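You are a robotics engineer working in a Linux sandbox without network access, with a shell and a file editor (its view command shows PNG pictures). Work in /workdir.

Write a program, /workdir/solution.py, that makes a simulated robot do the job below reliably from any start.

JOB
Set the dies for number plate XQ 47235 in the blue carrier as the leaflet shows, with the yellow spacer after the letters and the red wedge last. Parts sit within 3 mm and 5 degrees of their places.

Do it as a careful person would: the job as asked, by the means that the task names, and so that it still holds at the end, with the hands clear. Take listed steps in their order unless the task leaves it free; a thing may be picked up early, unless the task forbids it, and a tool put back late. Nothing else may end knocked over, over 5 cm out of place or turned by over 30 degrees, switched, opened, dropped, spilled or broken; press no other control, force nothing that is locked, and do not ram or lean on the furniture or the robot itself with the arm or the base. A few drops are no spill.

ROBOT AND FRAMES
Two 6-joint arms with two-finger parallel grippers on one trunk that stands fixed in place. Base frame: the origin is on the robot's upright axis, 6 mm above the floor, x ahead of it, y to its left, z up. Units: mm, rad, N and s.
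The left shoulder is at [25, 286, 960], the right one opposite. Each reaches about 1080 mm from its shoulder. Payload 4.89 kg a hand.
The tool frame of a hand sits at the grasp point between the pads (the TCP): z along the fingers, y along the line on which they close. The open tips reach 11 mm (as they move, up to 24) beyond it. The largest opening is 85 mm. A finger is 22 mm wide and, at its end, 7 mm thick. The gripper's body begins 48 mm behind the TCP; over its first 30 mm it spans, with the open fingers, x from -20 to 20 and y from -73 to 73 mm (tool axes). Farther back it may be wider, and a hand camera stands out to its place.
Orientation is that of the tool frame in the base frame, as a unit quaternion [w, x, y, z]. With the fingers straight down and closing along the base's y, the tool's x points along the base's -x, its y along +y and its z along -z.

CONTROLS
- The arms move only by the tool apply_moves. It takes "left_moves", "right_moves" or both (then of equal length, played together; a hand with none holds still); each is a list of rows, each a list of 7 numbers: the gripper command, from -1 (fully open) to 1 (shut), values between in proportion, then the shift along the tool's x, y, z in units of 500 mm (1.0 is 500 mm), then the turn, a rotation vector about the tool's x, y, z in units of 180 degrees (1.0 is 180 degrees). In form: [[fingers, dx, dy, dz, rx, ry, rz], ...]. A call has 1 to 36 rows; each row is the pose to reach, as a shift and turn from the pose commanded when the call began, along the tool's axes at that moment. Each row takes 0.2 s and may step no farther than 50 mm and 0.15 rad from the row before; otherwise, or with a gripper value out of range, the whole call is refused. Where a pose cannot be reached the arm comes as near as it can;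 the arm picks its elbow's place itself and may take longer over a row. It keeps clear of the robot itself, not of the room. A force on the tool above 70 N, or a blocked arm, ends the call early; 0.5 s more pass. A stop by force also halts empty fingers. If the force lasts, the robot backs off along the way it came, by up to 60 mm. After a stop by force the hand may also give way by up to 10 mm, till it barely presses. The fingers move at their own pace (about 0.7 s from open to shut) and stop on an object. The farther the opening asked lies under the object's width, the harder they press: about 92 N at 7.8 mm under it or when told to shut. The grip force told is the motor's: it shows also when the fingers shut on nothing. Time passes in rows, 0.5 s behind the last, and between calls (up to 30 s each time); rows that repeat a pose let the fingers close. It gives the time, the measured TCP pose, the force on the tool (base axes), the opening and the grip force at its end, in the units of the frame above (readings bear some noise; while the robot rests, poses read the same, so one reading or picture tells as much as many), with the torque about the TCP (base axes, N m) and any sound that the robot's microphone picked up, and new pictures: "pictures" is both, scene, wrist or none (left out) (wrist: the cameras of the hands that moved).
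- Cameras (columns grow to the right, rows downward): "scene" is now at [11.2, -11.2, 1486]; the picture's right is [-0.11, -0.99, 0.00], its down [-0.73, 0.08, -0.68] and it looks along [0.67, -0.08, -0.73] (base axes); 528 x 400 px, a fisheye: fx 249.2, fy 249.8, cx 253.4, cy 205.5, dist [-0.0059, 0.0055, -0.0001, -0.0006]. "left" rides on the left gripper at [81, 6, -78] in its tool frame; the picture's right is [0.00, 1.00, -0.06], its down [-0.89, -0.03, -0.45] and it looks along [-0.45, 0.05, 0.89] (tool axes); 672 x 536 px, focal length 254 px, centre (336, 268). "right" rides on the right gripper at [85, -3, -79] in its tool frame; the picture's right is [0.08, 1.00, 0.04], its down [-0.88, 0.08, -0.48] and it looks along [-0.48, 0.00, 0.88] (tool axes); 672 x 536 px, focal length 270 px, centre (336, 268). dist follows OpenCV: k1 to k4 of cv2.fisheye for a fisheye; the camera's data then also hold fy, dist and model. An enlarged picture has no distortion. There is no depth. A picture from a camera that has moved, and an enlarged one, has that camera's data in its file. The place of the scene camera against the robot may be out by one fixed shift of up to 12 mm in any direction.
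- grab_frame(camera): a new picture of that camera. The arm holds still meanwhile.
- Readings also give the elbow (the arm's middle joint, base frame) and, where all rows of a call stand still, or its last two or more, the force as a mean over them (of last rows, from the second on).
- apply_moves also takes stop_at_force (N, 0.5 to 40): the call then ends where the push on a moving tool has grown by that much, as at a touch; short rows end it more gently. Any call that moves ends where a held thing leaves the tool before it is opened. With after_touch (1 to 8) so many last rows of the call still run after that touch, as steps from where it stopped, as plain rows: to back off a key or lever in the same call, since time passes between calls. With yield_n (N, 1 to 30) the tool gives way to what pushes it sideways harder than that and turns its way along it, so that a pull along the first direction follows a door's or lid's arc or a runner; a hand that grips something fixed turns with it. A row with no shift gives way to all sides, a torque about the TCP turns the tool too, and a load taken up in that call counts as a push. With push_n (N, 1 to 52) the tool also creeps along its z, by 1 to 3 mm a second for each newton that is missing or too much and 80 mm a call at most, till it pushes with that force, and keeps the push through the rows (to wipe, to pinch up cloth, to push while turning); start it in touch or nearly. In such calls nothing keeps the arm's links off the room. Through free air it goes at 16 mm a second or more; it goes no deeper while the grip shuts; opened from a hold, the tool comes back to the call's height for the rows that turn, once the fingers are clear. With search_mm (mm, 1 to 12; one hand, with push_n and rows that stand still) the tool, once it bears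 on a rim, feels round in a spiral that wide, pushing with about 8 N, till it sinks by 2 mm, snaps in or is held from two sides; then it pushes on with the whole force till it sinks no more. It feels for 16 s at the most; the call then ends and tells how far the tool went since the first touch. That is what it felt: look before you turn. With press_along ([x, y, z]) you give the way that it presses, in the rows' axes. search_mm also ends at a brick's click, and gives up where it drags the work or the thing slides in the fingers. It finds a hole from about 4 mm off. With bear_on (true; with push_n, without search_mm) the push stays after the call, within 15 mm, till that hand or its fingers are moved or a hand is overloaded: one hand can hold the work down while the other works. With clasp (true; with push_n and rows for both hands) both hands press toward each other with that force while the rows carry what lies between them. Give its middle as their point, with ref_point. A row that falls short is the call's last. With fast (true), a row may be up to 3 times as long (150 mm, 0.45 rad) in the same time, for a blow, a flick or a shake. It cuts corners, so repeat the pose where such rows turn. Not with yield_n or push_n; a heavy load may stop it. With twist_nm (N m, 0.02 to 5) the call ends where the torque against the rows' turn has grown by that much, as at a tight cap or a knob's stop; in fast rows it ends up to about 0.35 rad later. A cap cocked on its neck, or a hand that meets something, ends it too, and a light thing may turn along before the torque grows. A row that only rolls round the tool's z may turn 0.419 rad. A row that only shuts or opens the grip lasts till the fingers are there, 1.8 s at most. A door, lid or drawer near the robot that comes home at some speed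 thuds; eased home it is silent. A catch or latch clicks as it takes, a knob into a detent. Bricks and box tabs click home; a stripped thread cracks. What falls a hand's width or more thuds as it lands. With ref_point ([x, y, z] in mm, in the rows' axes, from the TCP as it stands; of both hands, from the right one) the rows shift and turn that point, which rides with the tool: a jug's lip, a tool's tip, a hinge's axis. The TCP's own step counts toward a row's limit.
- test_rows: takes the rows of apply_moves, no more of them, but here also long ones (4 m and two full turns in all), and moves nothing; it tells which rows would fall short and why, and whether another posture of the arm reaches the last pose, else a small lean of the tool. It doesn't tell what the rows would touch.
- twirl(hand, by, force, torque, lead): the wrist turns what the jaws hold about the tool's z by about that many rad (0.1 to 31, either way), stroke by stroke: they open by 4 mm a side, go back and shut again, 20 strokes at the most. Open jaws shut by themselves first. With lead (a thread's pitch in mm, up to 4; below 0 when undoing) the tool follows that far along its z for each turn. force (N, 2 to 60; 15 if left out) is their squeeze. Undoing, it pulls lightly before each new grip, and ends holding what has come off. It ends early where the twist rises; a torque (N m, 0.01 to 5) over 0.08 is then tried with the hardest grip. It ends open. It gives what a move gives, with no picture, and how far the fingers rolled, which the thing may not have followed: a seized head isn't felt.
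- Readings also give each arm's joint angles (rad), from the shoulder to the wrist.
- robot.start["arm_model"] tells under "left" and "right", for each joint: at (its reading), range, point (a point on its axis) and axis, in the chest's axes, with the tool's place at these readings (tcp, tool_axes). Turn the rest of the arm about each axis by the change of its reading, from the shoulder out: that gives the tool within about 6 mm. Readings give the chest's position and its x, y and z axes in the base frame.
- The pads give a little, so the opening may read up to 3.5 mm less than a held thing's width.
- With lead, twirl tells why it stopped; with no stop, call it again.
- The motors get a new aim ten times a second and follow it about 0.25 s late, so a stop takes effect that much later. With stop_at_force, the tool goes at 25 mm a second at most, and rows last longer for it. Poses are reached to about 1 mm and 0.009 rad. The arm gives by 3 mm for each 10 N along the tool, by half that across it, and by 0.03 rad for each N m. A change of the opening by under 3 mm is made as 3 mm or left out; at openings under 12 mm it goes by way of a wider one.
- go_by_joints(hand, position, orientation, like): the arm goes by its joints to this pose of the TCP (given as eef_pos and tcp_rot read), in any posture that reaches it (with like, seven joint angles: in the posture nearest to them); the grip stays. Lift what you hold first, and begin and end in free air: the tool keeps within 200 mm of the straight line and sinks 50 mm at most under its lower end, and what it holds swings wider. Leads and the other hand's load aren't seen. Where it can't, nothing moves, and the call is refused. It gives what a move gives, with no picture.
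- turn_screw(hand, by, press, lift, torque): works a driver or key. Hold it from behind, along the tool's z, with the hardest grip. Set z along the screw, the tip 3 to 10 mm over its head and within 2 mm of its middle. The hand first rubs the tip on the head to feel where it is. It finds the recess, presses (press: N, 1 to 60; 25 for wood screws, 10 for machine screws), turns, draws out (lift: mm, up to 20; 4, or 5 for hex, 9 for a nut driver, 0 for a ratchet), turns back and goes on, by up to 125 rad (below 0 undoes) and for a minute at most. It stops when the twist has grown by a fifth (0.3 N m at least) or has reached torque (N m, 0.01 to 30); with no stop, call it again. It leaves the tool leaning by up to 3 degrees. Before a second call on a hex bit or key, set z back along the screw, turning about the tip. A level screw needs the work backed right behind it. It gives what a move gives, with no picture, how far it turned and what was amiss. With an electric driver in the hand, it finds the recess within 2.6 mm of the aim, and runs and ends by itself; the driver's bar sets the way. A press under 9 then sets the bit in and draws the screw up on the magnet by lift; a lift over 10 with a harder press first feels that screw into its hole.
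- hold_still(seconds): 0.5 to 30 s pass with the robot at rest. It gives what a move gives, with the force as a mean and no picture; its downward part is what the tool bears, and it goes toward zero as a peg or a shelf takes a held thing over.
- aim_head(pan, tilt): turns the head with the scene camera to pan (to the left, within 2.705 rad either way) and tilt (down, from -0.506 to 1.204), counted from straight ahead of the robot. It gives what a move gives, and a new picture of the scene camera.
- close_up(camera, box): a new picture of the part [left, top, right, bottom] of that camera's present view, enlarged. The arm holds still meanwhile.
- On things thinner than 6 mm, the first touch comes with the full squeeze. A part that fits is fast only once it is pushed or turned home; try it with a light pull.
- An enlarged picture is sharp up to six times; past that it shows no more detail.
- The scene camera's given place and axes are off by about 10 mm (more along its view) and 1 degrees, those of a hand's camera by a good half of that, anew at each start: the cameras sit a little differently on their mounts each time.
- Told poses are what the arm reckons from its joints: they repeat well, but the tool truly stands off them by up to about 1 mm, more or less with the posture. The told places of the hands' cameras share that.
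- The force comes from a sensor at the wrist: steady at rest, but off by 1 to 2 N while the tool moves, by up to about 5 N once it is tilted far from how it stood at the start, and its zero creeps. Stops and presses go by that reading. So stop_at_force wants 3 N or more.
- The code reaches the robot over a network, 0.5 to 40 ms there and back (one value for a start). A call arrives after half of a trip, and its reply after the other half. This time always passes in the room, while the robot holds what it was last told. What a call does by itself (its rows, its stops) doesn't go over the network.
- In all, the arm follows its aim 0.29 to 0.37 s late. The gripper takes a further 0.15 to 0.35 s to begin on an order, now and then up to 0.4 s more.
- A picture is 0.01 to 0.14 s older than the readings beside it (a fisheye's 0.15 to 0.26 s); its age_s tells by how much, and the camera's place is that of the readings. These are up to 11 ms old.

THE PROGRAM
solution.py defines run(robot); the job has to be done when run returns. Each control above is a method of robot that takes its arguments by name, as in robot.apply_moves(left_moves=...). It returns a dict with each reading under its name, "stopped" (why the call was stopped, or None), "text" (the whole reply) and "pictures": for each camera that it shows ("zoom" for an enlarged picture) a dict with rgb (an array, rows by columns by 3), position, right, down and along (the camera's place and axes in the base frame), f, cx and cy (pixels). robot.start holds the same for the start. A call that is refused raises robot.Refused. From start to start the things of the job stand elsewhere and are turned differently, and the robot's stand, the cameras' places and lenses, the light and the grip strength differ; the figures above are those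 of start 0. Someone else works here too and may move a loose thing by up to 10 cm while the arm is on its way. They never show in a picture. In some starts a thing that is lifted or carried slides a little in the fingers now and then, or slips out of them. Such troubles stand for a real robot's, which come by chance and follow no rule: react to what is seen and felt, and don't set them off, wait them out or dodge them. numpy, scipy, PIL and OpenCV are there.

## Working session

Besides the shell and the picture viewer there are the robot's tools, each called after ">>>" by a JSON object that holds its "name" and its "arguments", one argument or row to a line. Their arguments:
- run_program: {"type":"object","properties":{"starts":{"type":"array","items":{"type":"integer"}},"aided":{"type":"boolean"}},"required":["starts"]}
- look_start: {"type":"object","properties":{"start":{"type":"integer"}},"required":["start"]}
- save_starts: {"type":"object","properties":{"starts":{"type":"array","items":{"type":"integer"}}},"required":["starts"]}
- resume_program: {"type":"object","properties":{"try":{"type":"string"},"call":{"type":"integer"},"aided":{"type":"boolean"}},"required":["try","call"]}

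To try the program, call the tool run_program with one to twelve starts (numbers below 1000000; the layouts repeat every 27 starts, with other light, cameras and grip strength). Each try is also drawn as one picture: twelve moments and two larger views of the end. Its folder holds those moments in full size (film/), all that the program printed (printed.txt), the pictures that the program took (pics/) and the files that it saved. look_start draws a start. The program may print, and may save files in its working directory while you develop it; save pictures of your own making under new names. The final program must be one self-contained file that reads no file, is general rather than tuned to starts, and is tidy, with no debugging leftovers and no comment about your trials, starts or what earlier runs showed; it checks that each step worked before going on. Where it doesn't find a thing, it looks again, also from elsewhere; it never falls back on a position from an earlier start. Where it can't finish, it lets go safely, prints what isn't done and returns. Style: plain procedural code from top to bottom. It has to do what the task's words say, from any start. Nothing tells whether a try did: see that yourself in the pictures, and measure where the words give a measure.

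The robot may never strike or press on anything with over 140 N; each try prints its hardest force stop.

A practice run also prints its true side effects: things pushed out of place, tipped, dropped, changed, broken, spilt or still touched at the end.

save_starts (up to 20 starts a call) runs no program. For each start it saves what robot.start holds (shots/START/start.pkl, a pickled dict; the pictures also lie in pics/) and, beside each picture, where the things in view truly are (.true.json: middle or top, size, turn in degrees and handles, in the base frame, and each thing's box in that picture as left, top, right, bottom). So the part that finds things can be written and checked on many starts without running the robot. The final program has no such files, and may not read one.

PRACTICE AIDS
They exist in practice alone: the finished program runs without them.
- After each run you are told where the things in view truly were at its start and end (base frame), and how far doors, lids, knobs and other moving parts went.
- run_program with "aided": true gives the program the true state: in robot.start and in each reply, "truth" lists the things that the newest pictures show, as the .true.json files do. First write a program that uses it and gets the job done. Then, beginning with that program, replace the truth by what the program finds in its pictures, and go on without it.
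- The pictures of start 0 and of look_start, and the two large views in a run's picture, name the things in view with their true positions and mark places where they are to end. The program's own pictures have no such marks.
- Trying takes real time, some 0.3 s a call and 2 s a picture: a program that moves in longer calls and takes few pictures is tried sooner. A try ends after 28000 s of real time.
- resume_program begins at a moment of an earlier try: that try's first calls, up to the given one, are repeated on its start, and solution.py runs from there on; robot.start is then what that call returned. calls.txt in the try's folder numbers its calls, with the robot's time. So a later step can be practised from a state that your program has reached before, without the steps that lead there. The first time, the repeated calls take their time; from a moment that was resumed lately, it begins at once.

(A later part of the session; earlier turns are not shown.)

```bash
cd /workdir && ls && ls dev && cat dev/p1.py dev/p2.py
```

```text
dev
pics
runs
shots
solution.py
start0
survey.py
ba0.py
ba1.py
ba2.py
ba3.py
build.py
dbg.py
glyphs.pkl
glyphs.py
glyphs2.pkl
lib0.py
mk.sh
mont.py
p1.py
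p2.py
p3.py
p4.py
p5.py
poses0.pkl
refine_glyphs.py
replay.py
signs.txt
sol.py
t1.py
t2.py
t3.py
truth.py
vis0.py
x0.npy
"""Set the dies of number plate XQ 47235, the spacer and the wedge in the blue carrier.

Both hand cameras are first trued up on the carrier's white rim. Then each part, in the leaflet's order, is
found by its shape, gripped by its ends, measured in the fingers, lowered into the pocket and checked there.
A part that no hand can take straight to its place is first set down on a free spot of the pan.

Poses are 4 x 4 matrices in the base frame, in mm and rad. A part's frame lies in the middle of its top face,
x along its width and y up its sign. The carrier's lies in the middle of its rim's top, x towards the wedge.
"""
from itertools import product

import cv2
import numpy as np
from scipy.ndimage import gaussian_filter1d, map_coordinates
from scipy.optimize import least_squares
from scipy.spatial.transform import Rotation

ORDER = ["X", "Q", "spacer", "4", "7", "2", "3", "5", "wedge"]
EITHER_WAY = ("spacer", "wedge")

# Proportions of the things. One common factor, job["size"], is measured and scales them all.
WIDTH, LENGTH, HEIGHT = 31.1, 52.8, 18.1
FACE = (15.28, 26.13)                   # half sides of a die's top, less its rounded edges
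RELIEF = 2.6                            # height of a sign
RINGS = (12.74, 10.87, 9.38)            # the spacer's rings: place, outer and inner radius
HANDLE = (6.4, 18.6, 16.3)              # the wedge's handle: half sides and height
RIM, POCKET, PLATE = (147.8, 33.4), (141.2, 26.8), (154.5, 49.0)    # half sides
POCKET_DEPTH, CARRIER_HEIGHT = 6.8, 19.9
PITCH = 31.35
PAN_RIM, PAN_FLOOR = 8.0, 5.0           # the pan's rim over its floor, and its floor over the bench

@@SIGNS@@
# The arm: upper arm and forearm together, sideways offset of the wrist, its last link, and the tool.
ARM, WRIST_OFFSET, WRIST_LINK, TOOL = 817.0, 134.0, 100.0, 242.0
MAX_ROLL = np.radians(172.5)
MAX_OPENING, FINGER_HALF_WIDTH = 85.0, 11.0
SIDE = {"left": 1, "right": -1}
DOWN = np.diag([-1.0, 1.0, -1.0, 1.0])

BENCH = (800.0, 0.0, 760.0)             # where the search for the carrier begins
HOVER = 45.0                            # a hand looks at a part from this far over its grip
CARRY = 25.0                            # a carried part's foot stays this far over the carrier's rim

# How far a fit may plausibly stray from its guess, along and about the thing's own axes.
LEVEL = (5, 5, 5, 0, 0, 0.1)
LOOSE = (5, 5, 10, 0.1, 0.1, 0.1)
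IN_PLANE = (3, 3, 0, 0, 0, 0.03)
GRIPPED = (5, 1, 3, 0, 0.1, 0.01)


class Trouble(Exception):
    """A step did not work."""


# ---------------------------------------------------------------- geometry

def frame(shift=(0, 0, 0), turn=(0, 0, 0)):
    pose = np.eye(4)
    pose[:3, :3] = cv2.Rodrigues(np.array(turn, float))[0]
    pose[:3, 3] = shift
    return pose


def level(position, yaw):
    return frame(position, (0, 0, yaw))


def raised(pose, height):
    return frame((0, 0, height)) @ pose


def yaw_of(pose):
    return np.arctan2(pose[1, 0], pose[0, 0])


def slope_of(pose):
    return np.arccos(min(pose[2, 2], 1))


def wrapped(angle):
    return (angle + np.pi) % (2 * np.pi) - np.pi


def placed(pose, points):
    return np.asarray(points) @ pose[:3, :3].T + pose[:3, 3]


def local(pose, points):
    return (np.asarray(points) - pose[:3, 3]) @ pose[:3, :3]


def offset(origin, pose):
    """The shift and the rotation vector that lead from origin to pose, in origin's axes."""
    step = np.linalg.inv(origin) @ pose
    return step[:3, 3], Rotation.from_matrix(step[:3, :3]).as_rotvec()


def box(pose, half, low, high):
    """An upright box in a thing's frame, as its middle's pose and its half sides."""
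    return pose @ frame((0, 0, (low + high) / 2)), np.array([half[0], half[1], (high - low) / 2])


def corners(solid):
    return placed(solid[0], np.array(list(product((-1, 1), repeat=3))) * solid[1])


def part_boxes(name, pose, size):
    boxes = [box(pose, (WIDTH / 2 * size, LENGTH / 2 * size), -HEIGHT * size, 0)]
    if name == "wedge":
        boxes.append(box(pose, np.multiply(HANDLE, size), 0, HANDLE[2] * size))
    elif name != "spacer":
        boxes.append(box(pose, (12 * size, 23 * size), 0, RELIEF * size))
    return boxes


def wall_boxes(pose, inner, outer, low, high):
    """The four walls of a rectangular rim."""
    middle, thick = np.add(outer, inner) / 2, np.subtract(outer, inner) / 2
    return ([box(pose @ frame((sign * middle[0], 0, 0)), (thick[0], outer[1]), low, high) for sign in (1, -1)]
            + [box(pose @ frame((0, sign * middle[1], 0)), (outer[0], thick[1]), low, high) for sign in (1, -1)])


def clearance(first, second):
    """A lower bound of the gap between two sets of boxes; below 0 where two of them may overlap."""
    (poses, halves), (others, other_halves) = (map(np.array, zip(*boxes)) for boxes in (first, second))
    between = others[None, :, :3, 3] - poses[:, None, :3, 3]
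    cosines = np.abs(np.einsum("aki,bkj->abij", poses[:, :3, :3], others[:, :3, :3]))
    ours = (np.abs(np.einsum("abk,aki->abi", between, poses[:, :3, :3])) - halves[:, None]
            - np.einsum("abij,bj->abi", cosines, other_halves))
    theirs = (np.abs(np.einsum("abk,bkj->abj", between, others[:, :3, :3])) - other_halves
              - np.einsum("abij,ai->abj", cosines, halves))
    return np.maximum(ours, theirs).max(2).min()


def hidden(points, eye, boxes):
    """Which points have a box between them and the eye."""
    blocked = np.zeros(len(points), bool)
    for pose, half in boxes:
        start = local(pose, points)
        way = local(pose, eye) - start + 1e-9
        first, second = (-half + 0.3 - start) / way, (half - 0.3 - start) / way
        enter, leave = np.minimum(first, second).max(1), np.maximum(first, second).min(1)
        blocked |= (enter < leave) & (leave > 0)
    return blocked


def rectangle(half):
    return np.array([(1, 1), (-1, 1), (-1, -1), (1, -1)]) * np.asarray(half[:2])


def outlines(name):
    """The dark marks on a part's top, as polygons that have the dark on their left."""
    if name == "spacer":
        angles = np.linspace(0, 2 * np.pi, 36, endpoint=False)
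        circle = np.c_[np.cos(angles), np.sin(angles)]
        return [ring + (0, y) for y in (RINGS[0], -RINGS[0]) for ring in (circle * RINGS[1], circle[::-1] * RINGS[2])]
    return [np.array([corner.split(",") for corner in loop.split()], float) / 10 for loop in SIGNS[name].split("|")]


def along(polygon, step, height=0.0):
    """Points along a polygon's sides, and the outward normals there."""
    points, normals = [], []
    for start, end in zip(polygon, np.roll(polygon, -1, axis=0)):
        length = np.linalg.norm(end - start)
        count = int(np.ceil(length / step))
        points += [(*(start + (end - start) * (k + 0.5) / count), height) for k in range(count)]
        normals += [((end - start)[1] / length, (start - end)[0] / length, 0)] * count
    return np.array(points), np.array(normals)


# ---------------------------------------------------------------- pictures

def camera_pose(picture):
    pose = frame(picture["position"])
    pose[:3, :3] = Rotation.from_matrix(np.column_stack([picture[k] for k in ("right", "down", "along")])).as_matrix()
    return pose


def make_view(picture, hand, bias):
    told = camera_pose(picture)
    return {"hand": hand, "told": told, "pose": told @ frame(bias[:3], bias[3:]), "f": picture["f"],
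            "centre": np.array([picture["cx"], picture["cy"]]), "rgb": np.asarray(picture["rgb"], np.float32)}


def project(view, points):
    seen = local(view["pose"], points)
    return seen[..., :2] / np.maximum(seen[..., 2:], 1) * view["f"] + view["centre"]


def in_picture(view, pixels):
    return ((pixels > 1) & (pixels < np.array(view["rgb"].shape[1::-1]) - 2)).all(-1)


def flatten(view, plane, half, grain):
    """The picture redrawn on a plane at grain mm a pixel (x to the right, y downward), and where it is valid."""
    x, y = np.meshgrid(*[np.arange(-round(h / grain), round(h / grain) + 1) * grain for h in half])
    pixels = project(view, placed(plane, np.dstack([x, y, 0 * x]))).astype(np.float32)
    shrink = grain * view["f"] / local(view["pose"], plane[:3, 3])[2]
    smooth = cv2.GaussianBlur(view["rgb"], (0, 0), max(0.4 * shrink, 0.3))
    return cv2.remap(smooth, pixels, None, cv2.INTER_LINEAR, borderMode=cv2.BORDER_REPLICATE), in_picture(view, pixels)


def flat_point(plane, image, pixel, grain):
    """Where a pixel (column, row) of a flattened picture lies."""
    return placed(plane, [*((np.array(pixel) - (np.array(image.shape[1::-1]) - 1) / 2) * grain), 0])


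def drawn(polygons, shape, grain, yaw=0.0, shift=(0, 0)):
    """Polygons (mm) filled with 1 on a ground of 0, laid out like a flattened picture."""
    fine = np.zeros((shape[0] * 4, shape[1] * 4), np.uint8)
    turn, middle = level((0, 0, 0), yaw)[:2, :2], (np.array(fine.shape[::-1]) - 1) / 2
    cv2.fillPoly(fine, [np.int32(np.round(((p @ turn.T + shift) / grain * 4 + middle) * 16)) for p in polygons], 255,
                 shift=4)
    return cv2.resize(fine, shape[1::-1], interpolation=cv2.INTER_AREA).astype(np.float32) / 255


def redness(rgb):
    red, green, blue = np.moveaxis(rgb, -1, 0)
    return np.clip((red - green - 1.5 * np.maximum(green - blue, 0)) / (red + 30), 0, 0.35)


def correlation(first, second):
    first, second = first - first.mean(), second - second.mean()
    return (first * second).sum() / np.sqrt((first ** 2).sum() * (second ** 2).sum() + 1e-9)


# ---------------------------------------------------------------- fitting a shape to a picture

def edges(name, eye):
    """A thing's edges as the eye sees them: points, normals, and +1 or -1 where it gets lighter or darker."""
    if name == "carrier":
        points, normals = along(rectangle(RIM), 2)
        wall = ((eye - points) * normals).sum(1) / eye[2] * POCKET_DEPTH
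        distinct = (wall < 0.3) | (wall > 2.5)      # a wall that shows narrowly blurs with its top edge
        return points[distinct], normals[distinct], -np.ones(distinct.sum())
    if name == "wedge":
        points, normals = along(rectangle((WIDTH / 2, LENGTH / 2)), 1)
        return points, normals, -np.ones(len(points))
    points, normals = map(np.vstack, zip(*[along(loop, 1.2) for loop in outlines(name)]))
    if name != "spacer":
        points[((eye - points) * normals).sum(1) < 0, 2] = RELIEF
    face, outward = along(rectangle(FACE), 1.5)
    return np.vstack([points, face]), np.vstack([normals, outward]), np.r_[np.ones(len(points)), -np.ones(len(face))]


def trace(view, name, pose, size, span, boxes=()):
    """Look for each visible edge point within span mm of where the pose puts it."""
    eye = view["pose"][:3, 3]
    points, normals, polarity = edges(name, local(pose, eye) / size)
    world, outward = placed(pose, points * size), normals @ pose[:3, :3].T
    pixels = project(view, world)
    tangent = project(view, world + np.cross(outward, pose[:3, 2])) - pixels
    across = tangent[:, ::-1] * (1, -1) / (np.linalg.norm(tangent, axis=1, keepdims=True) + 1e-9)
    across *= np.sign(((project(view, world + outward) - pixels) * across).sum(1, keepdims=True))
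    zoom = view["f"] / np.maximum(local(view["pose"], world)[:, 2], 1)
    steps = np.linspace(-span, span, 41)
    rays = pixels[:, None] + (steps * zoom[:, None])[..., None] * across[:, None]
    own = part_boxes(name, pose, size)[1:] if name == "wedge" else []
    visible = in_picture(view, rays).all(1) & ~hidden(world, eye, [*boxes, *own])
    blur = max(1.5, 0.6 / np.median(zoom) / (steps[1] - steps[0]))
    grey = view["rgb"] @ np.float32({"carrier": (1, 0, 0), "wedge": (1.4, -0.7, 0)}.get(name, (0, 1, 0)))
    profiles = map_coordinates(grey, (rays[..., 1], rays[..., 0]), order=1)
    contrast = gaussian_filter1d(profiles, blur, axis=1, order=1) * blur * 2.5 * polarity[:, None]
    peak = contrast[:, 1:-1].argmax(1) + 1
    before, best, after = (contrast[np.arange(len(peak)), peak + k] for k in (-1, 0, 1))
    found = visible & (best > 12) & (best >= np.maximum(before, after))
    where = steps[peak] + (steps[1] - steps[0]) * 0.5 * (before - after) / np.minimum(before - 2 * best + after, -1e-6)
    return {"points": points[found], "pixels": (pixels + (where * zoom)[:, None] * across)[found],
            "across": (across / zoom[:, None])[found], "visible": visible.sum()}


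def misfit(view, match, pose, size):
    """How far (mm) each traced edge point lies from where the pose puts it."""
    return ((project(view, placed(pose, match["points"] * size)) - match["pixels"]) * match["across"]).sum(1)


def softened(misfits, scale):
    """Residuals whose squares grow only slowly beyond the scale, so that stray edges count for little."""
    return np.sign(misfits) * scale * np.sqrt(np.log1p((misfits / scale) ** 2))


def support(view, match, pose, size):
    """The share of the visible edge points that were found where the pose puts them."""
    tolerance = np.maximum(0.6 * np.linalg.norm(match["across"], axis=1), 0.45)
    return (np.abs(misfit(view, match, pose, size)) < tolerance).sum() / max(match["visible"], 1)


def fit(view, name, guess, size, slack, boxes=(), spans=(3, 1.5, 0.9)):
    """The pose near the guess that suits the picture best, and its support."""
    def changed(values):
        return guess @ frame(*np.split(values * slack, 2))

    def residuals(values, match, span):
        return np.r_[softened(misfit(view, match, changed(values), size), span / 5), 0.3 * values]

    change = np.zeros(6)
    for span in spans:
        match = trace(view, name, changed(change), size, span, boxes)
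        if len(match["points"]) < 25:
            return guess, 0.0
        change = least_squares(residuals, change, max_nfev=12, args=(match, span)).x
    return changed(change), support(view, match, changed(change), size)


def unshaded(image, valid):
    """The valid pixels, less the smooth fall of light across them."""
    y, x = np.array(np.nonzero(valid)) / len(valid)
    shading = np.column_stack([x ** 0, x, y, x * x, x * y, y * y])
    return image[valid] - shading @ np.linalg.lstsq(shading, image[valid], rcond=None)[0]


def likeness(view, name, pose, size):
    """The correlation of the picture with what the part would look like at this pose."""
    eye = local(pose, view["pose"][:3, 3])
    if name == "wedge":
        flat, valid = flatten(view, pose, (45, 55), 0.7)
        shape = np.zeros(valid.shape, np.float32)
        for solid in part_boxes(name, np.eye(4), size):
            points = corners(solid)
            shadow = eye[:2] + (points[:, :2] - eye[:2]) * eye[2] / (eye[2] - points[:, 2:])
            shape = np.maximum(shape, drawn([cv2.convexHull(np.float32(shadow))[:, 0]], valid.shape, 0.7))
        valid &= cv2.dilate(shape, np.ones((15, 15))) > 0
        return correlation(redness(flat)[valid], shape[valid]) if valid.sum() > 3000 else 0.0
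    flat, valid = flatten(view, pose, np.multiply(FACE, size) - 1, 0.5)
    heights = [0] if name == "spacer" else [0, RELIEF * size / 2, RELIEF * size]
    marks = [loop * size for loop in outlines(name)]
    dark = np.max([drawn(marks, valid.shape, 0.5, shift=-eye[:2] / eye[2] * h) for h in heights], axis=0)
    seen, dark = (cv2.GaussianBlur(image, (0, 0), 1.2) for image in (flat[..., 1], dark))
    return correlation(unshaded(seen, valid), -unshaded(dark, valid)) if valid.mean() > 0.8 else 0.0


def best_fit(view, name, guesses, size, slack, boxes=()):
    """Fit a part from each guess until one is beyond doubt. Gives the best pose and its merit (1 at the most)."""
    best = (guesses[0], 0.0)
    for guess in guesses:
        pose, share = fit(view, name, guess, size, slack, boxes)
        merit = min(likeness(view, name, pose, size), share + 0.3)
        best = max(best, (pose, merit), key=lambda result: result[1])
        if merit > 0.9 and share > 0.75:
            break
    return best


# ---------------------------------------------------------------- finding things in a picture

def spot_carrier(view, plane, half, yaws, scales, size):
    """Search a level plane for the white rim. Gives the pose at which a rim of this size would look like that."""
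    grain = 2.0
    flat, valid = flatten(view, plane, half, grain)
    ridges = np.minimum(cv2.morphologyEx(flat[..., 0], cv2.MORPH_TOPHAT, np.ones((9, 9))), 70) * valid
    best = (-np.inf,)
    for yaw, scale in product(yaws, scales):
        reach = np.abs(rectangle(RIM) @ level((0, 0, 0), yaw)[:2, :2].T).max(0) * scale + 12
        shape = tuple(2 * np.int32(reach[::-1] / grain) + 1)
        ring = drawn([rectangle(RIM) * scale, rectangle(POCKET) * scale], shape, grain, yaw)
        pattern = cv2.GaussianBlur(ring, (0, 0), 0.7) - cv2.GaussianBlur(ring, (0, 0), 3.5)
        _, score, _, corner = cv2.minMaxLoc(cv2.matchTemplate(ridges, pattern / ring.sum(), cv2.TM_CCORR))
        if score > best[0]:
            best = (score, np.add(corner, np.array(shape[::-1]) // 2), yaw, scale)
    _, pixel, yaw, scale = best
    eye = view["pose"][:3, 3]
    return level(eye + (flat_point(plane, flat, pixel, grain) - eye) * size / scale, yaw_of(plane) + yaw)


def spot_signs(view, plane, half, size):
    """Search a level plane for dies and the spacer. Gives the likeliest places of each, as (name, guesses)."""
    grain, shape = 1.3, (49, 49)
    flat, valid = flatten(view, plane, np.add(half, 32), grain)
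    grey = cv2.GaussianBlur(flat[..., 1], (0, 0), 0.7) - 128
    marks = {name: [loop * size for loop in outlines(name)] for name in (*SIGNS, "spacer")}
    scores, turns = ({name: np.zeros(np.subtract(grey.shape, 48), np.float32) for name in marks} for _ in range(2))
    for yaw in np.radians(np.arange(0, 360, 8)):
        face = drawn([rectangle(FACE) * size * 0.92], shape, grain, yaw)
        total, squares = (cv2.matchTemplate(image, face, cv2.TM_CCORR) for image in (grey, grey ** 2))
        spread = np.sqrt(np.maximum(squares - total ** 2 / face.sum(), 0) + 30 * face.sum())
        for name, loops in marks.items():
            light = -cv2.GaussianBlur(drawn(loops, shape, grain, yaw), (0, 0), 0.9)
            light -= (light * face).sum() / face.sum()
            score = cv2.matchTemplate(grey, light * face / np.sqrt((light ** 2 * face).sum()), cv2.TM_CCORR) / spread
            turns[name][score > scores[name]] = yaw
            scores[name] = np.maximum(scores[name], score * valid[24:-24, 24:-24])
    spots = []
    for name, _ in product(marks, range(3)):
        _, score, _, pixel = cv2.minMaxLoc(scores[name])
        cv2.circle(scores[name], pixel, int(20 / grain), 0, -1)
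        if score > 0.45:
            yaw = yaw_of(plane) + turns[name][pixel[::-1]]
            spots.append((name, [level(flat_point(plane, scores[name], pixel, grain), yaw)]))
    return spots


def spot_wedge(view, plane, half, size):
    """Search a level plane for red patches of the wedge's size. Gives them as spot_signs does."""
    flat, valid = flatten(view, plane, np.add(half, 40), 1.0)
    red = redness(flat) * valid
    _, _, stats, middles = cv2.connectedComponentsWithStats(np.uint8(red > 0.2))
    spots = []
    for area, middle in zip(stats[1:, cv2.CC_STAT_AREA], middles[1:]):
        if 1000 < area < 6000:
            poses = [level(flat_point(plane, flat, middle, 1.0), yaw) for yaw in np.radians(np.arange(0, 180, 10))]
            spots.append(("wedge", sorted(poses, key=lambda pose: -likeness(view, "wedge", pose, size))[:4]))
    return spots


def fit_lying(view, name, guesses, size, boxes=()):
    """As best_fit, for a part that lies free: it is taken as level unless it clearly slopes."""
    pose, merit = best_fit(view, name, guesses, size, LOOSE, boxes)
    if merit > 0.6 and slope_of(pose) < 0.07:
        return best_fit(view, name, [level(pose[:3, 3], yaw_of(pose))], size, LEVEL, boxes)
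    return pose, merit


def find_parts(view, plane, half, size):
    """The parts that lie face up near a level plane, by name. Of two readings of one spot the better counts."""
    spots = spot_signs(view, plane, half, size) + spot_wedge(view, plane, half, size)
    fits = [(name, *fit_lying(view, name, guesses, size)) for name, guesses in spots]
    found = {}
    for name, pose, merit in sorted(fits, key=lambda result: -result[2]):
        alone = all(np.linalg.norm(other[:2, 3] - pose[:2, 3]) > 18 for other in found.values())
        if merit > 0.87 and alone and -15 < local(plane, pose[:3, 3])[2] < 50:
            found.setdefault(name, pose)
    return found
```

```bash
cd /workdir && cat dev/p3.py
```

```text
# ---------------------------------------------------------------- the arms

def tool_pose(job, hand):
    w, x, y, z = job["reading"][hand + "_tcp_rot"]
    return frame(job["reading"][hand + "_eef_pos"], Rotation.from_quat((x, y, z, w)).as_rotvec())


def posture(job, hand, pose):
    """For a pose of the tool: the reach that the arm has to spare, the arm's heading and the wrist's roll."""
    fingers = pose[:3, 2]
    wrist = pose[:3, 3] - TOOL * fingers - job["shoulder"][hand]
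    heading = np.arctan2(wrist[1], wrist[0]) + SIDE[hand] * np.arcsin(min(WRIST_OFFSET / np.hypot(*wrist[:2]), 1))
    across = np.array([-np.sin(heading), np.cos(heading), 0])
    link = np.cross(fingers, across)
    link /= np.linalg.norm(link)
    stretch = np.linalg.norm(np.cross(wrist - WRIST_LINK * link, across))
    return ARM - stretch, heading, np.arctan2(np.cross(pose[:3, 0], link) @ fingers, -link @ pose[:3, 0])


def reachable(job, hand, pose):
    spare, _, roll = posture(job, hand, pose)
    return 12 < spare < 550 and abs(roll) < MAX_ROLL


def posed(attitude):
    """The tool's pose for x, y, z, yaw, and the fingers' lean along the two yawed axes."""
    x, y, z, yaw, forward, sideways = attitude
    return level((x, y, z), yaw) @ frame(turn=(sideways, -forward, 0)) @ DOWN


def attitude_of(job, hand, pose):
    """The inverse of posed, with the yaw on the turn that the wrist can take."""
    x, y, z, w = Rotation.from_matrix((pose @ DOWN)[:3, :3]).as_quat()
    _, heading, roll = posture(job, hand, pose)
    yaw = heading - roll + wrapped(2 * np.arctan2(z, w) - heading + roll)
    lean = offset(level(pose[:3, 3], yaw), pose @ DOWN)[1]
    return np.r_[pose[:3, 3], yaw, -lean[1], lean[0]]


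def path(job, hand, start, end, step):
    """Poses from one attitude to another, drawn in towards the shoulder where the arm would be too short."""
    way = end - start
    count = int(np.ceil(max(np.linalg.norm(way[:3]) / step, (abs(way[3]) + np.linalg.norm(way[4:])) / 0.14, 1)))
    middle = start + way / 2
    spare = posture(job, hand, posed(middle))[0]
    if count > 3 and spare < 8:
        inward = job["shoulder"][hand][:2] - middle[:2]
        middle[:2] += inward / np.linalg.norm(inward) * (25 - spare)
        return path(job, hand, start, middle, step) + path(job, hand, middle, end, step)
    return [posed(start + way * (k + 1) / count) for k in range(count)]


def play(job, hand, poses, **options):
    """One call of rows through the poses. Tells whether the tool got to the last."""
    fingers = float(np.clip(1 - 2 * job["opening"][hand] / MAX_OPENING, -1, 1))
    steps = [offset(job["aim"][hand], pose) for pose in poses]
    rows = [[fingers, *(shift / 500).tolist(), *(turn / np.pi).tolist()] for shift, turn in steps]
    job["reading"] = job["robot"].apply_moves(**{hand + "_moves": rows}, **options)
    shift, turn = offset(poses[-1], tool_pose(job, hand))
    arrived = not job["reading"]["stopped"] and np.linalg.norm(shift) < 4 and np.linalg.norm(turn) < 0.04
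    # Rows count from the commanded pose. It is not told, so it is tracked and drawn towards the measured one.
    trust = 0.3 if arrived else 1.0
    job["aim"][hand] = poses[-1] @ frame(trust * shift, trust * turn)
    return arrived


def move(job, hand, goal, step=45.0):
    """Drive the tool to the goal through free air."""
    poses = path(job, hand, attitude_of(job, hand, job["aim"][hand]), attitude_of(job, hand, goal), step) + [goal]
    for first in range(0, len(poses), 20):
        if not play(job, hand, poses[first:first + 20]):
            raise Trouble(f"the {hand} hand did not get through: {job['reading']['stopped'] or 'out of reach'}")


def feel(job, hand, goal, force, step=2.5):
    """Drive the tool slowly to the goal, stopping at a touch. Gives the way that is left."""
    poses = path(job, hand, attitude_of(job, hand, job["aim"][hand]), attitude_of(job, hand, goal), step)
    all(play(job, hand, poses[first:first + 30], stop_at_force=force) for first in range(0, len(poses), 30))
    return np.linalg.norm(goal[:3, 3] - job["aim"][hand][:3, 3])


def set_fingers(job, hand, opening):
    job["opening"][hand] = opening
    play(job, hand, [job["aim"][hand]] * 6)


def finger_reach(opening):
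    """How far the finger tips reach beyond the TCP; they swing on links."""
    return np.sqrt(57 ** 2 - (opening / 2 - 6) ** 2) - 32.7


def hand_boxes(pose, opening):
    """The fingers, the gripper's body and, last, the camera."""
    tip, inner = finger_reach(opening), opening / 2
    boxes = []
    for half_width, thickness, low, high in ((FINGER_HALF_WIDTH, 7, 8, 0), (FINGER_HALF_WIDTH, 11, 18, 8),
                                             (13.5, 17, 30, 18), (20, 32, 80, 30)):
        boxes += [box(pose @ frame((0, side * (inner + thickness / 2), 0)), (half_width, thickness / 2),
                      tip - low, tip - high) for side in (1, -1)]
    return boxes + [box(pose, (20, 45), -78, -48), box(pose, (40, 45), -280, -78),
                    box(pose @ frame((80, 0, 0)), (35, 35), -125, -60)]


def rise(job, hand, height):
    """Go straight up till the TCP is at least this high."""
    if job["aim"][hand][2, 3] < height - 3:
        goal = raised(job["aim"][hand], height - job["aim"][hand][2, 3])
        inward = job["shoulder"][hand][:2] - goal[:2, 3]
        goal[:2, 3] += inward / np.linalg.norm(inward) * max(12 - posture(job, hand, goal)[0], 0)
        move(job, hand, goal)


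def park(job, hand):
    goal = posed((*(job["shoulder"][hand] + (450, 0, 90)), 0, 0, 0))
    if np.linalg.norm(goal[:3, 3] - job["aim"][hand][:3, 3]) > 10:
        rise(job, hand, job["carrier"][2, 3] + 70)
        move(job, hand, goal)


def take_turn(job, hand):
    """Clear the bench of the other hand, and bring this one above everything that lies there."""
    park(job, "right" if hand == "left" else "left")
    rise(job, hand, job["carrier"][2, 3] + 55)


# ---------------------------------------------------------------- looking

def look(job, hand, points):
    """An enlarged picture by the hand's camera that takes in these points, with what the hand hides of it."""
    first = job["robot"].start["pictures"][hand]
    whole = make_view(first, hand, np.zeros(6))
    whole["pose"] = tool_pose(job, hand) @ job["mount"][hand] @ frame(*np.split(job["bias"][hand], 2))
    limits = np.array(first["rgb"].shape[1::-1])
    pixels = np.clip(project(whole, points), 0, limits)
    sides = limits * max((np.ptp(pixels, axis=0) / limits).max(), 1 / 6)
    corner = np.clip((pixels.min(0) + pixels.max(0) - sides) / 2, 0, limits - sides)
    reply = job["robot"].close_up(camera=hand, box=[int(v) for v in (*corner, *(corner + sides))])
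    view = make_view(reply["pictures"]["zoom"], hand, job["bias"][hand])
    view["hand boxes"] = hand_boxes(tool_pose(job, hand), job["reading"][hand + "_gripper_width"])[:-1]
    return view


def viewpoint(job, hand, target, distance, yaw, lean):
    """A pose from which the camera sees the target past the fingers. The hand leans out as far as it has to."""
    outward = (target - job["shoulder"][hand])[:2]
    sight = job["mount"][hand][:3, 3] + distance * np.array([-np.sin(0.17), 0, np.cos(0.17)])
    for extra in np.arange(0, 0.9, 0.08):
        forward, sideways = lean + extra * outward / np.linalg.norm(outward)
        pose = frame(target, (sideways, -forward, 0)) @ level((0, 0, 0), yaw) @ DOWN @ frame(-sight)
        if reachable(job, hand, pose) and clearance(hand_boxes(pose, MAX_OPENING), [backdrop(job)]) > 10:
            return pose
    raise Trouble(f"the {hand} hand cannot look at {np.round(target)}")


def look_at(job, hand, plane, half, distance, yaw=0.0, lean=(0.0, 0.0)):
    """Bring the camera over a rectangle of a level plane and take its picture."""
    take_turn(job, hand)
    move(job, hand, viewpoint(job, hand, plane[:3, 3], distance, yaw_of(plane) + np.pi / 2 + yaw, np.array(lean)))
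    return look(job, hand, corners(box(plane, half, 0, 0)))


def nearer_hand(pose):
    return "left" if pose[1, 3] > 0 else "right"


def backdrop(job):
    """The space behind the pan, where the leaflet stands."""
    return box(job["pan"] @ frame((0, job["pan half"][1] + 245, 0)), (600, 200), 0, 300)


def obstacles(job, without=None):
    """Boxes for all that is known to lie on the bench."""
    size, carrier, half = job["size"], job["carrier"], job["pan half"]
    boxes = [backdrop(job), box(job["pan"], (900, 400), -50, -PAN_FLOOR), box(job["pan"], half, -PAN_FLOOR, 0),
             *wall_boxes(job["pan"], half - 7, half, 0, PAN_RIM),
             box(carrier, np.multiply(PLATE, size), -CARRIER_HEIGHT * size, -POCKET_DEPTH * size),
             *wall_boxes(carrier, np.multiply(POCKET, size), np.multiply(RIM, size), -POCKET_DEPTH * size, 0)]
    return boxes + boxes_of_parts(job, without)


def boxes_of_parts(job, without=None):
    return [solid for name, pose in job["parts"].items() if name != without
            for solid in part_boxes(name, pose, job["size"])]


# ---------------------------------------------------------------- finding the carrier, the pan and the parts

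def see_carrier(job, view, guess, reach, turn):
    """Find the rim within reach mm and turn rad of the guess. Gives its pose, or None."""
    size, boxes = job["size"], view["hand boxes"]
    spotted = spot_carrier(view, guess, np.add((175, 70), reach) + (0, 150 * np.sin(turn)),
                           np.arange(-turn, turn + 0.01, 0.03), size * np.arange(0.9, 1.11, 0.025), size)
    pose, share = fit(view, "carrier", spotted, size, (5, 5, 10, 0.005, 0.005, 0.1), boxes, (5, 3, 1.5))
    return pose if share > 0.4 else None


def search_carrier(job):
    """Look for the carrier from above, wherever it may stand."""
    for aside in (0, 200, -200, 100, -100):
        plane = job["carrier"] @ frame((aside, 0, 0))
        hand = "left" if aside <= 0 else "right"
        pose = see_carrier(job, look_at(job, hand, plane, (380, 220), 400), plane, (220, 110), 0.6)
        if pose is not None:
            job["carrier"] = level(pose[:3, 3], yaw_of(pose))
            return
    raise Trouble("the carrier is not to be seen")


def true_cameras(job):
    """Solve for the carrier's pose, its size and the errors of the cameras' given places, from views all round.

    Tells whether the views agree.
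    """
    views, matches = [], []
    for hand, (aside, distance, yaw, lean) in product(SIDE, (
            (0, 380, 0, (0, 0)), (0, 210, 1.5, (0, -0.55)), (-100, 170, 0, (0, 0)),
            (0, 210, 0, (0.55, 0)), (100, 170, 0, (0, 0)), (0, 210, -1.5, (0, 0.55)))):
        views.append(look_at(job, hand, job["carrier"] @ frame((aside, 0, 0)), (180, 60), distance, yaw, lean))
        pose = see_carrier(job, views[-1], job["carrier"], 30, 0.09)
        if pose is None:
            return False
        matches.append(trace(views[-1], "carrier", pose, job["size"], 1.5, views[-1]["hand boxes"]))

    def adopt(values):
        job["carrier"], job["size"] = level(values[:3], values[3]), values[4]
        job["bias"] = dict(zip(SIDE, np.split(values[5:], 2)))
        for view in views:
            view["pose"] = view["told"] @ frame(*np.split(job["bias"][view["hand"]], 2))

    def residuals(values, scale):
        adopt(values)
        misfits = [misfit(view, match, job["carrier"], job["size"]) for view, match in zip(views, matches)]
        return np.r_[softened(np.concatenate(misfits), scale), values[5:] * np.repeat((0.1, 50, 0.1, 50), 3)]

    before = np.r_[job["carrier"][:3, 3], yaw_of(job["carrier"]), job["size"], job["bias"]["left"], job["bias"]["right"]]
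    values = before
    for scale, span in ((5, None), (0.7, 2), (0.4, 1.2), (0.4, 1.2)):
        values = least_squares(residuals, values, x_scale="jac", max_nfev=25, args=(scale,)).x
        adopt(values)
        if span:
            matches = [trace(view, "carrier", job["carrier"], job["size"], span, view["hand boxes"]) for view in views]
    shares = [len(match["points"]) / max(match["visible"], 1) for match in matches]
    if min(shares) < 0.4 or np.mean(shares) < 0.75:
        adopt(before)
        return False
    return True


def measure_pan(job, views):
    """The pan is the grey patch round the carrier on the wooden bench."""
    grain, half = 2.0, (560, 240)
    plane = job["carrier"] @ frame((0, 30, PAN_RIM / 2 - CARRIER_HEIGHT * job["size"]))
    warmth, count = 0, 0
    for view in views:
        flat, valid = flatten(view, plane, half, grain)
        valid &= flat.max(2) > 45
        warmth, count = warmth + valid * (flat[..., 0] - flat[..., 2]) / (flat.sum(2) + 30), count + valid
    warmth = warmth / np.maximum(count, 1)
    grey = np.uint8((count > 0) & (warmth < np.median(warmth[60:-60, 100:-100]) + 0.06))
    grey = cv2.morphologyEx(cv2.medianBlur(grey, 5), cv2.MORPH_OPEN, np.ones((15, 15)))
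    labels = cv2.connectedComponents(grey)[1]
    patch = np.uint8(labels == np.bincount(labels[60:-60, 100:-100].ravel())[1:].argmax() + 1)
    cv2.fillPoly(patch, cv2.findContours(patch, cv2.RETR_EXTERNAL, cv2.CHAIN_APPROX_SIMPLE)[0], 1)
    patch = cv2.morphologyEx(patch, cv2.MORPH_OPEN, np.ones((45, 45)))
    middle, sides, angle = cv2.minAreaRect(cv2.findNonZero(patch))
    quarters = round(angle / 90)
    job["pan half"] = (np.roll(sides, quarters) + 1) * grain / 2
    job["pan"] = raised(level(flat_point(plane, patch, middle, grain),
                              yaw_of(plane) + np.radians(angle - 90 * quarters)), -PAN_RIM / 2)


def part_plane(job, position):
    """The level plane of the tops of the parts in the pan, at this position."""
    height = job["carrier"][2, 3] + (HEIGHT - CARRIER_HEIGHT) * job["size"]
    return level((*position[:2], height), yaw_of(job["carrier"]))


def scan(job, position, half, distance, yaw=0.0):
    """Look at a patch of the bench and note the parts in it."""
    plane = part_plane(job, position)
    view = look_at(job, nearer_hand(plane), plane, np.add(half, 20), distance, yaw)
    for name, pose in find_parts(view, plane, half, job["size"]).items():
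        if name not in job["set"]:
            job["parts"][name] = pose
    return view


def survey(job):
    """True up both cameras, and find the carrier, the pan and the parts."""
    for _ in range(4):
        search_carrier(job)
        if true_cameras(job):
            break
    else:
        raise Trouble("the views of the carrier do not agree")
    views = [scan(job, placed(job["carrier"], (u, 35, 0)), (150, 185), 380) for u in (405, 135, -135, -405)]
    measure_pan(job, views)


def search_part(job, name, near=None):
    """Look for a part where it was last, then all over the bench, from one side after another."""
    job["parts"].pop(name, None)
    patches = [(near, (130, 130), 300, yaw) for yaw in (0.0, 1.2, -1.2)] if near is not None else []
    patches += [(placed(job["pan"], (u, v, 0)), (150, 130), 300, yaw)
                for yaw in (0.0, 0.8) for u in (-440, -220, 0, 220, 440) for v in (-90, 110)]
    for patch in patches:
        scan(job, *patch)
        if name in job["parts"]:
            return
    raise Trouble(f"{name} is not to be found")
```

```bash
cd /workdir && cat dev/p4.py dev/p5.py
```

```text
# ---------------------------------------------------------------- choosing a grip

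def slot(job, name):
    """Where a part belongs."""
    place = (ORDER.index(name) - 4) * PITCH, 0, HEIGHT - POCKET_DEPTH
    return job["carrier"] @ frame(np.multiply(place, job["size"]))


def carried(job, pose):
    """The pose of a part at the height at which it is carried."""
    return level((*pose[:2, 3], job["carrier"][2, 3] + CARRY + HEIGHT * job["size"]), yaw_of(pose))


def make_grips(job, quarters, skews, tilts, tip_heights):
    """Ways to hold a part, by its ends for even quarters, with the finger tips at these heights over its foot."""
    grips = []
    for hand, quarter, skew, tilt, tip_height, margin in product(SIDE, quarters, np.radians(skews), np.radians(tilts),
                                                                 tip_heights, (6.5, 3.5)):
        width = (LENGTH, WIDTH)[quarter % 2] * job["size"]
        corner = FINGER_HALF_WIDTH * np.sin(tilt)
        tips = frame((corner, 0, tip_height + abs(corner) - HEIGHT * job["size"]), (0, -tilt, 0))
        tool = level((0, 0, 0), quarter * np.pi / 2 + skew) @ tips @ DOWN @ frame((0, 0, -finger_reach(width)))
        grips.append({"hand": hand, "tool": tool, "width": width, "opening": width + 2 * margin,
                      "risk": 7 * abs(tilt) + 40 * abs(skew) + tip_height / 3 - margin / 2})
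    return grips


def in_reach(job, grip, pose):
    return all(reachable(job, grip["hand"], part @ grip["tool"])
               for part in (carried(job, pose), pose, pose @ frame((0, 0, HOVER))))


def room(grip, pose, boxes):
    return clearance(hand_boxes(pose @ grip["tool"], grip["opening"]), boxes)


def usable(job, grips, pose, boxes):
    """Those grips that reach a part at this pose and have room there, the safest first."""
    grips = [grip for grip in grips if in_reach(job, grip, pose) and room(grip, pose, boxes) > 1.5]
    return sorted(grips, key=lambda grip: grip["risk"] - min(room(grip, pose, boxes), 3)
                  - min(posture(job, grip["hand"], pose @ grip["tool"])[0], 100) / 100)


def sighting(job, grip, place):
    """Where the tool holds a part so that its camera sees the slot in front of the part."""
    tool = carried(job, place) @ grip["tool"]
    return frame(-32 * np.sign(tool[:3, 0] @ place[:3, 0]) * place[:3, 0]) @ tool


def slot_for(job, name, grip):
    """The part's pose in its slot, if the hand can bring it there with this grip."""
    poses = [slot(job, name) @ level((0, 0, 0), turn) for turn in ((0, np.pi) if name in EITHER_WAY else (0,))]
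    poses = [pose for pose in poses
             if in_reach(job, grip, pose) and reachable(job, grip["hand"], sighting(job, grip, pose))]
    return min(poses, key=lambda pose: abs(posture(job, grip["hand"], pose @ grip["tool"])[2]), default=None)


def free_rests(job, near, boxes):
    """Poses at which a part can lie on the pan with room all round, the nearest first."""
    size, rests = job["size"], []
    for u, v in product(*[np.arange(36 - half, half - 35, 20) for half in job["pan half"]]):
        for turn in np.radians((0, 45, 90, 135)):
            rest = job["pan"] @ level((u, v, HEIGHT * size), turn)
            if clearance([box(rest, (WIDTH / 2 * size + 9, LENGTH / 2 * size + 9), 3 - HEIGHT * size, 9)], boxes) > 1:
                rests += [rest, rest @ level((0, 0, 0), np.pi)]
    return sorted(rests, key=lambda rest: np.linalg.norm(rest[:2, 3] - near[:2, 3]))


def plan(job, name):
    """The next move of a part, as a grip and a pose on the pan; no pose where it can go straight to its slot."""
    pose, boxes = job["parts"][name], obstacles(job, name)
    direct = make_grips(job, (0, 2), (0,), (0, -8, 8, -15, 15, -22), (POCKET_DEPTH * job["size"] + 2,))
    direct = [grip for grip in direct if slot_for(job, name, grip) is not None]
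    for grip in usable(job, direct, pose, boxes):
        return grip, None
    grips = make_grips(job, range(4), (0, 9, -9), (0, 10, -10, -20, -30, -40, -50), (4, 9, 13))
    easy = sorted(direct, key=lambda grip: grip["risk"])[:4]
    rests = free_rests(job, slot(job, name), boxes)
    handy = [rest for rest in rests if any(
        all(in_reach(job, grip, frame((8, 0, 0)) @ rest @ level((0, 0, 0), turn))
            for turn in (-0.1, 0.1)) and room(grip, rest, boxes) > 2.5 for grip in easy)]
    for grip, rest in product(usable(job, grips, pose, boxes), handy):
        if in_reach(job, grip, rest) and room(grip, rest, boxes) > 1.5:
            return grip, rest
    raise Trouble(f"no grip takes {name} from where it lies")


# ---------------------------------------------------------------- moving a part

def examine(job, name, grip):
    """Hover over a part and measure it. Tells whether it lies as it was thought to."""
    hand, guess = grip["hand"], job["parts"][name]
    take_turn(job, hand)
    job["opening"][hand] = grip["opening"]
    move(job, hand, guess @ frame((0, 0, HOVER)) @ grip["tool"])
    view = look(job, hand, corners(box(guess, (32, 42), 0, 0)))
    boxes = view["hand boxes"] + boxes_of_parts(job, name)
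    guesses = [guess @ frame((x, y, 0)) for x, y in ((0, 0), (3, 0), (-3, 0), (0, 3), (0, -3))]
    pose, merit = fit_lying(view, name, guesses, job["size"], boxes)
    if merit < 0.85:
        search_part(job, name, guess[:3, 3])
        return False
    if name == "X":
        ways = [fit(view, name, pose @ level((0, 0, 0), turn), job["size"], LEVEL, boxes) for turn in (0, np.pi)]
        pose = max(ways, key=lambda result: result[1])[0]
    job["parts"][name] = pose
    shift, turn = offset(guess, pose)
    return np.linalg.norm(shift) < 6 and np.linalg.norm(turn) < 0.08


def holds(job, grip):
    return job["reading"][grip["hand"] + "_gripper_width"] > grip["width"] - 5


def let_go(job, grip):
    set_fingers(job, grip["hand"], grip["width"] + 8)
    job["held"] = None
    move(job, grip["hand"], raised(job["aim"][grip["hand"]], HOVER))


def pick(job, name, grip):
    """Lower the open fingers round a part, grip it and lift it."""
    hand, pose = grip["hand"], job["parts"][name]
    move(job, hand, pose @ frame((0, 0, HOVER - 12)) @ grip["tool"])
    if feel(job, hand, pose @ grip["tool"], 10, 3) > 2.5:
        raise Trouble(f"the fingers met something on the way down to {name}")
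    set_fingers(job, hand, grip["width"] - 10)
    job["held"] = grip
    if abs(job["reading"][hand + "_gripper_width"] - grip["width"]) > 3.5:
        raise Trouble(f"the fingers did not close on {name}")
    move(job, hand, pose @ frame((0, 0, 12)) @ grip["tool"], 6)
    move(job, hand, carried(job, pose) @ grip["tool"], 15)


def measure_held(job, name, grip, points):
    """Measure how the part sits in the fingers, in a picture that also takes in the points."""
    hand = grip["hand"]
    if not holds(job, grip):
        raise Trouble(f"{name} slipped out of the fingers")
    tool = tool_pose(job, hand)
    guess = tool @ np.linalg.inv(grip["tool"])
    view = look(job, hand, np.vstack([corners(box(guess, (28, 36), 0, 0)), points]))
    slides = sorted(product((0, 4, -4, 8, -8), (0, -4, 4, -8), (0, 0.2, -0.2)), key=np.linalg.norm)
    guesses = [guess @ frame((x, 0, z), (0, pitch, 0)) for x, z, pitch in slides]
    pose, merit = best_fit(view, name, guesses, job["size"], GRIPPED)
    if merit < 0.8:
        raise Trouble(f"{name} is not to be seen between the fingers")
    grip["tool"] = np.linalg.inv(pose) @ tool
    return view, pose


def set_down(job, name, grip, rest):
    """Put the held part on a free spot."""
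    hand = grip["hand"]
    move(job, hand, carried(job, rest) @ grip["tool"], 30)
    if feel(job, hand, raised(rest, -4) @ grip["tool"], 6) > 15 or not holds(job, grip):
        raise Trouble(f"{name} did not get down to its spot")
    job["parts"][name] = rest
    let_go(job, grip)


def lower_into_pocket(job, grip, entry):
    """Lower the held part to just over the floor, following the rim's chamfer. Tells whether it got in."""
    hand, goal = grip["hand"], raised(entry, 1.5) @ grip["tool"]
    for _ in range(4):
        feel(job, hand, goal, 12)
        height = job["aim"][hand][2, 3] - goal[2, 3]
        if height < 2 or height > POCKET_DEPTH + 1:
            break
        goal = raised(job["aim"][hand], -height)
    return height < 2 and holds(job, grip)


def insert(job, name, grip):
    """Bring the held part into its slot: down with a gap to its neighbour, then along the pocket up to it."""
    hand, size = grip["hand"], job["size"]
    for _ in range(4):
        place = slot_for(job, name, grip)
        if place is None:
            break
        move(job, hand, sighting(job, grip, place), 30)
        view, held = measure_held(job, name, grip, corners(box(place, (55, 45), -11, -11)))
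        boxes = view["hand boxes"] + boxes_of_parts(job, name) + part_boxes(name, held, size)
        carrier, share = fit(view, "carrier", job["carrier"], size, IN_PLANE, boxes)
        if share < 0.6:
            locate_carrier(job, hand)
            continue
        place = carrier @ np.linalg.inv(job["carrier"]) @ place
        towards_wedge = carrier[:3, 0]
        entry = frame(towards_wedge * (-0.3 if name == "wedge" else 2.0)) @ place
        move(job, hand, carried(job, entry) @ grip["tool"])
        if lower_into_pocket(job, grip, entry):
            if name != "wedge":
                feel(job, hand, frame(-2.4 * towards_wedge) @ job["aim"][hand], 12, 1)
            feel(job, hand, raised(job["aim"][hand], -6), 10, 1)
            job["parts"][name] = place
            let_go(job, grip)
            return
        move(job, hand, carried(job, entry) @ grip["tool"], 10)
    raise Trouble(f"{name} does not go into its slot")


def recover(job, name):
    """After a failed step: put down what is held, get clear, and find the part anew."""
    grip, near = job["held"], job["parts"].get(name)
    if grip is not None:
        hand = grip["hand"]
        near = job["aim"][hand] @ np.linalg.inv(grip["tool"])
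        if holds(job, grip) and near[2, 3] > carried(job, near)[2, 3] - 35:
            boxes = obstacles(job, name)
            rests = (rest for rest in free_rests(job, near, boxes)
                     if in_reach(job, grip, rest) and room(grip, rest, boxes) > 1.5)
            move(job, hand, carried(job, near) @ grip["tool"], 10)
            near = next(rests, near)
            move(job, hand, carried(job, near) @ grip["tool"], 30)
        if holds(job, grip):
            feel(job, hand, raised(job["aim"][hand], -60), 6)
        let_go(job, grip)
    search_part(job, name, None if near is None else near[:3, 3])


# ---------------------------------------------------------------- checking the carrier

def locate_carrier(job, hand):
    """Measure where the carrier stands, and move what is set in it along. Gives the picture."""
    for yaw in (0.0, 0.5, -0.5):
        view = look_at(job, hand, job["carrier"], (175, 60), 270, yaw, (0.2, 0))
        boxes = view["hand boxes"] + boxes_of_parts(job)
        pose, share = fit(view, "carrier", job["carrier"], job["size"], IN_PLANE, boxes)
        if share < 0.75:
            view = look_at(job, hand, job["carrier"], (300, 190), 380, yaw)
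            pose = see_carrier(job, view, job["carrier"], 120, 0.6)
        if pose is not None:
            pose = level((*pose[:2, 3], job["carrier"][2, 3]), yaw_of(pose))
            for name in job["set"]:
                job["parts"][name] = pose @ np.linalg.inv(job["carrier"]) @ job["parts"][name]
            job["carrier"] = pose
        if share >= 0.75:
            return view
    raise Trouble("the carrier is not to be seen")


def seated(job, view, name):
    """Whether a picture from aslant shows the part down in its slot. Notes its pose if so."""
    place = slot(job, name)
    guesses = [place @ frame((x, 0, 0)) for x in (0, -2, 2)]
    pose, merit = best_fit(view, name, guesses, job["size"], IN_PLANE, boxes_of_parts(job, name))
    shift, turn = offset(place, pose)
    if merit < 0.8 or abs(shift[0]) > 2.7 or abs(shift[1]) > 1.3 or abs(turn[2]) > 0.05:
        return False
    job["parts"][name] = pose
    return True


def inspect(job, hand, names):
    """Note which of these parts sit in their slots. One that does not is looked for."""
    view = locate_carrier(job, hand)
    job["set"] = [name for name in names if seated(job, view, name)]
    for name in names:
        if name not in job["set"]:
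            search_part(job, name, slot(job, name)[:3, 3])


# ---------------------------------------------------------------- the job

def begin(robot):
    job = {"robot": robot, "reading": robot.start, "size": 1.0, "parts": {}, "set": [], "held": None,
           "carrier": level(BENCH, -np.pi / 2), "pan": level(BENCH, -np.pi / 2), "pan half": np.array([400.0, 250.0]),
           "aim": {}, "opening": {}, "mount": {}, "bias": {}, "shoulder": {}}
    for hand in SIDE:
        job["aim"][hand] = tool_pose(job, hand)
        job["opening"][hand] = MAX_OPENING
        job["mount"][hand] = np.linalg.inv(job["aim"][hand]) @ camera_pose(robot.start["pictures"][hand])
        job["bias"][hand] = np.zeros(6)
        job["shoulder"][hand] = np.add(robot.start["chest position"], robot.start["arm_model"][hand]["point"][0])
    return job


def advance(job, name):
    """Take a part one step on: to a free spot, or into its slot."""
    if name not in job["parts"]:
        search_part(job, name)
    grip, rest = plan(job, name)
    if not examine(job, name, grip):
        return
    pick(job, name, grip)
    if rest is not None:
        set_down(job, name, grip, rest)
    else:
        insert(job, name, grip)
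        inspect(job, grip["hand"], job["set"] + [name])


def missing(job):
    return [name for name in ORDER if name not in job["set"]]


def run(robot):
    job = begin(robot)
    try:
        survey(job)
        for _ in range(60):
            if not missing(job):
                break
            name = missing(job)[0]
            try:
                advance(job, name)
            except (Trouble, robot.Refused) as trouble:
                print(f"Trying again: {trouble}.")
                recover(job, name)
    except (Trouble, robot.Refused) as trouble:
        print(f"Giving up: {trouble}.")
    for hand in SIDE:
        try:
            park(job, hand)
        except (Trouble, robot.Refused) as trouble:
            print(f"Not parked: {trouble}.")
    print(f"Not set: {', '.join(missing(job))}." if missing(job) else "All nine parts sit in their slots.")
```

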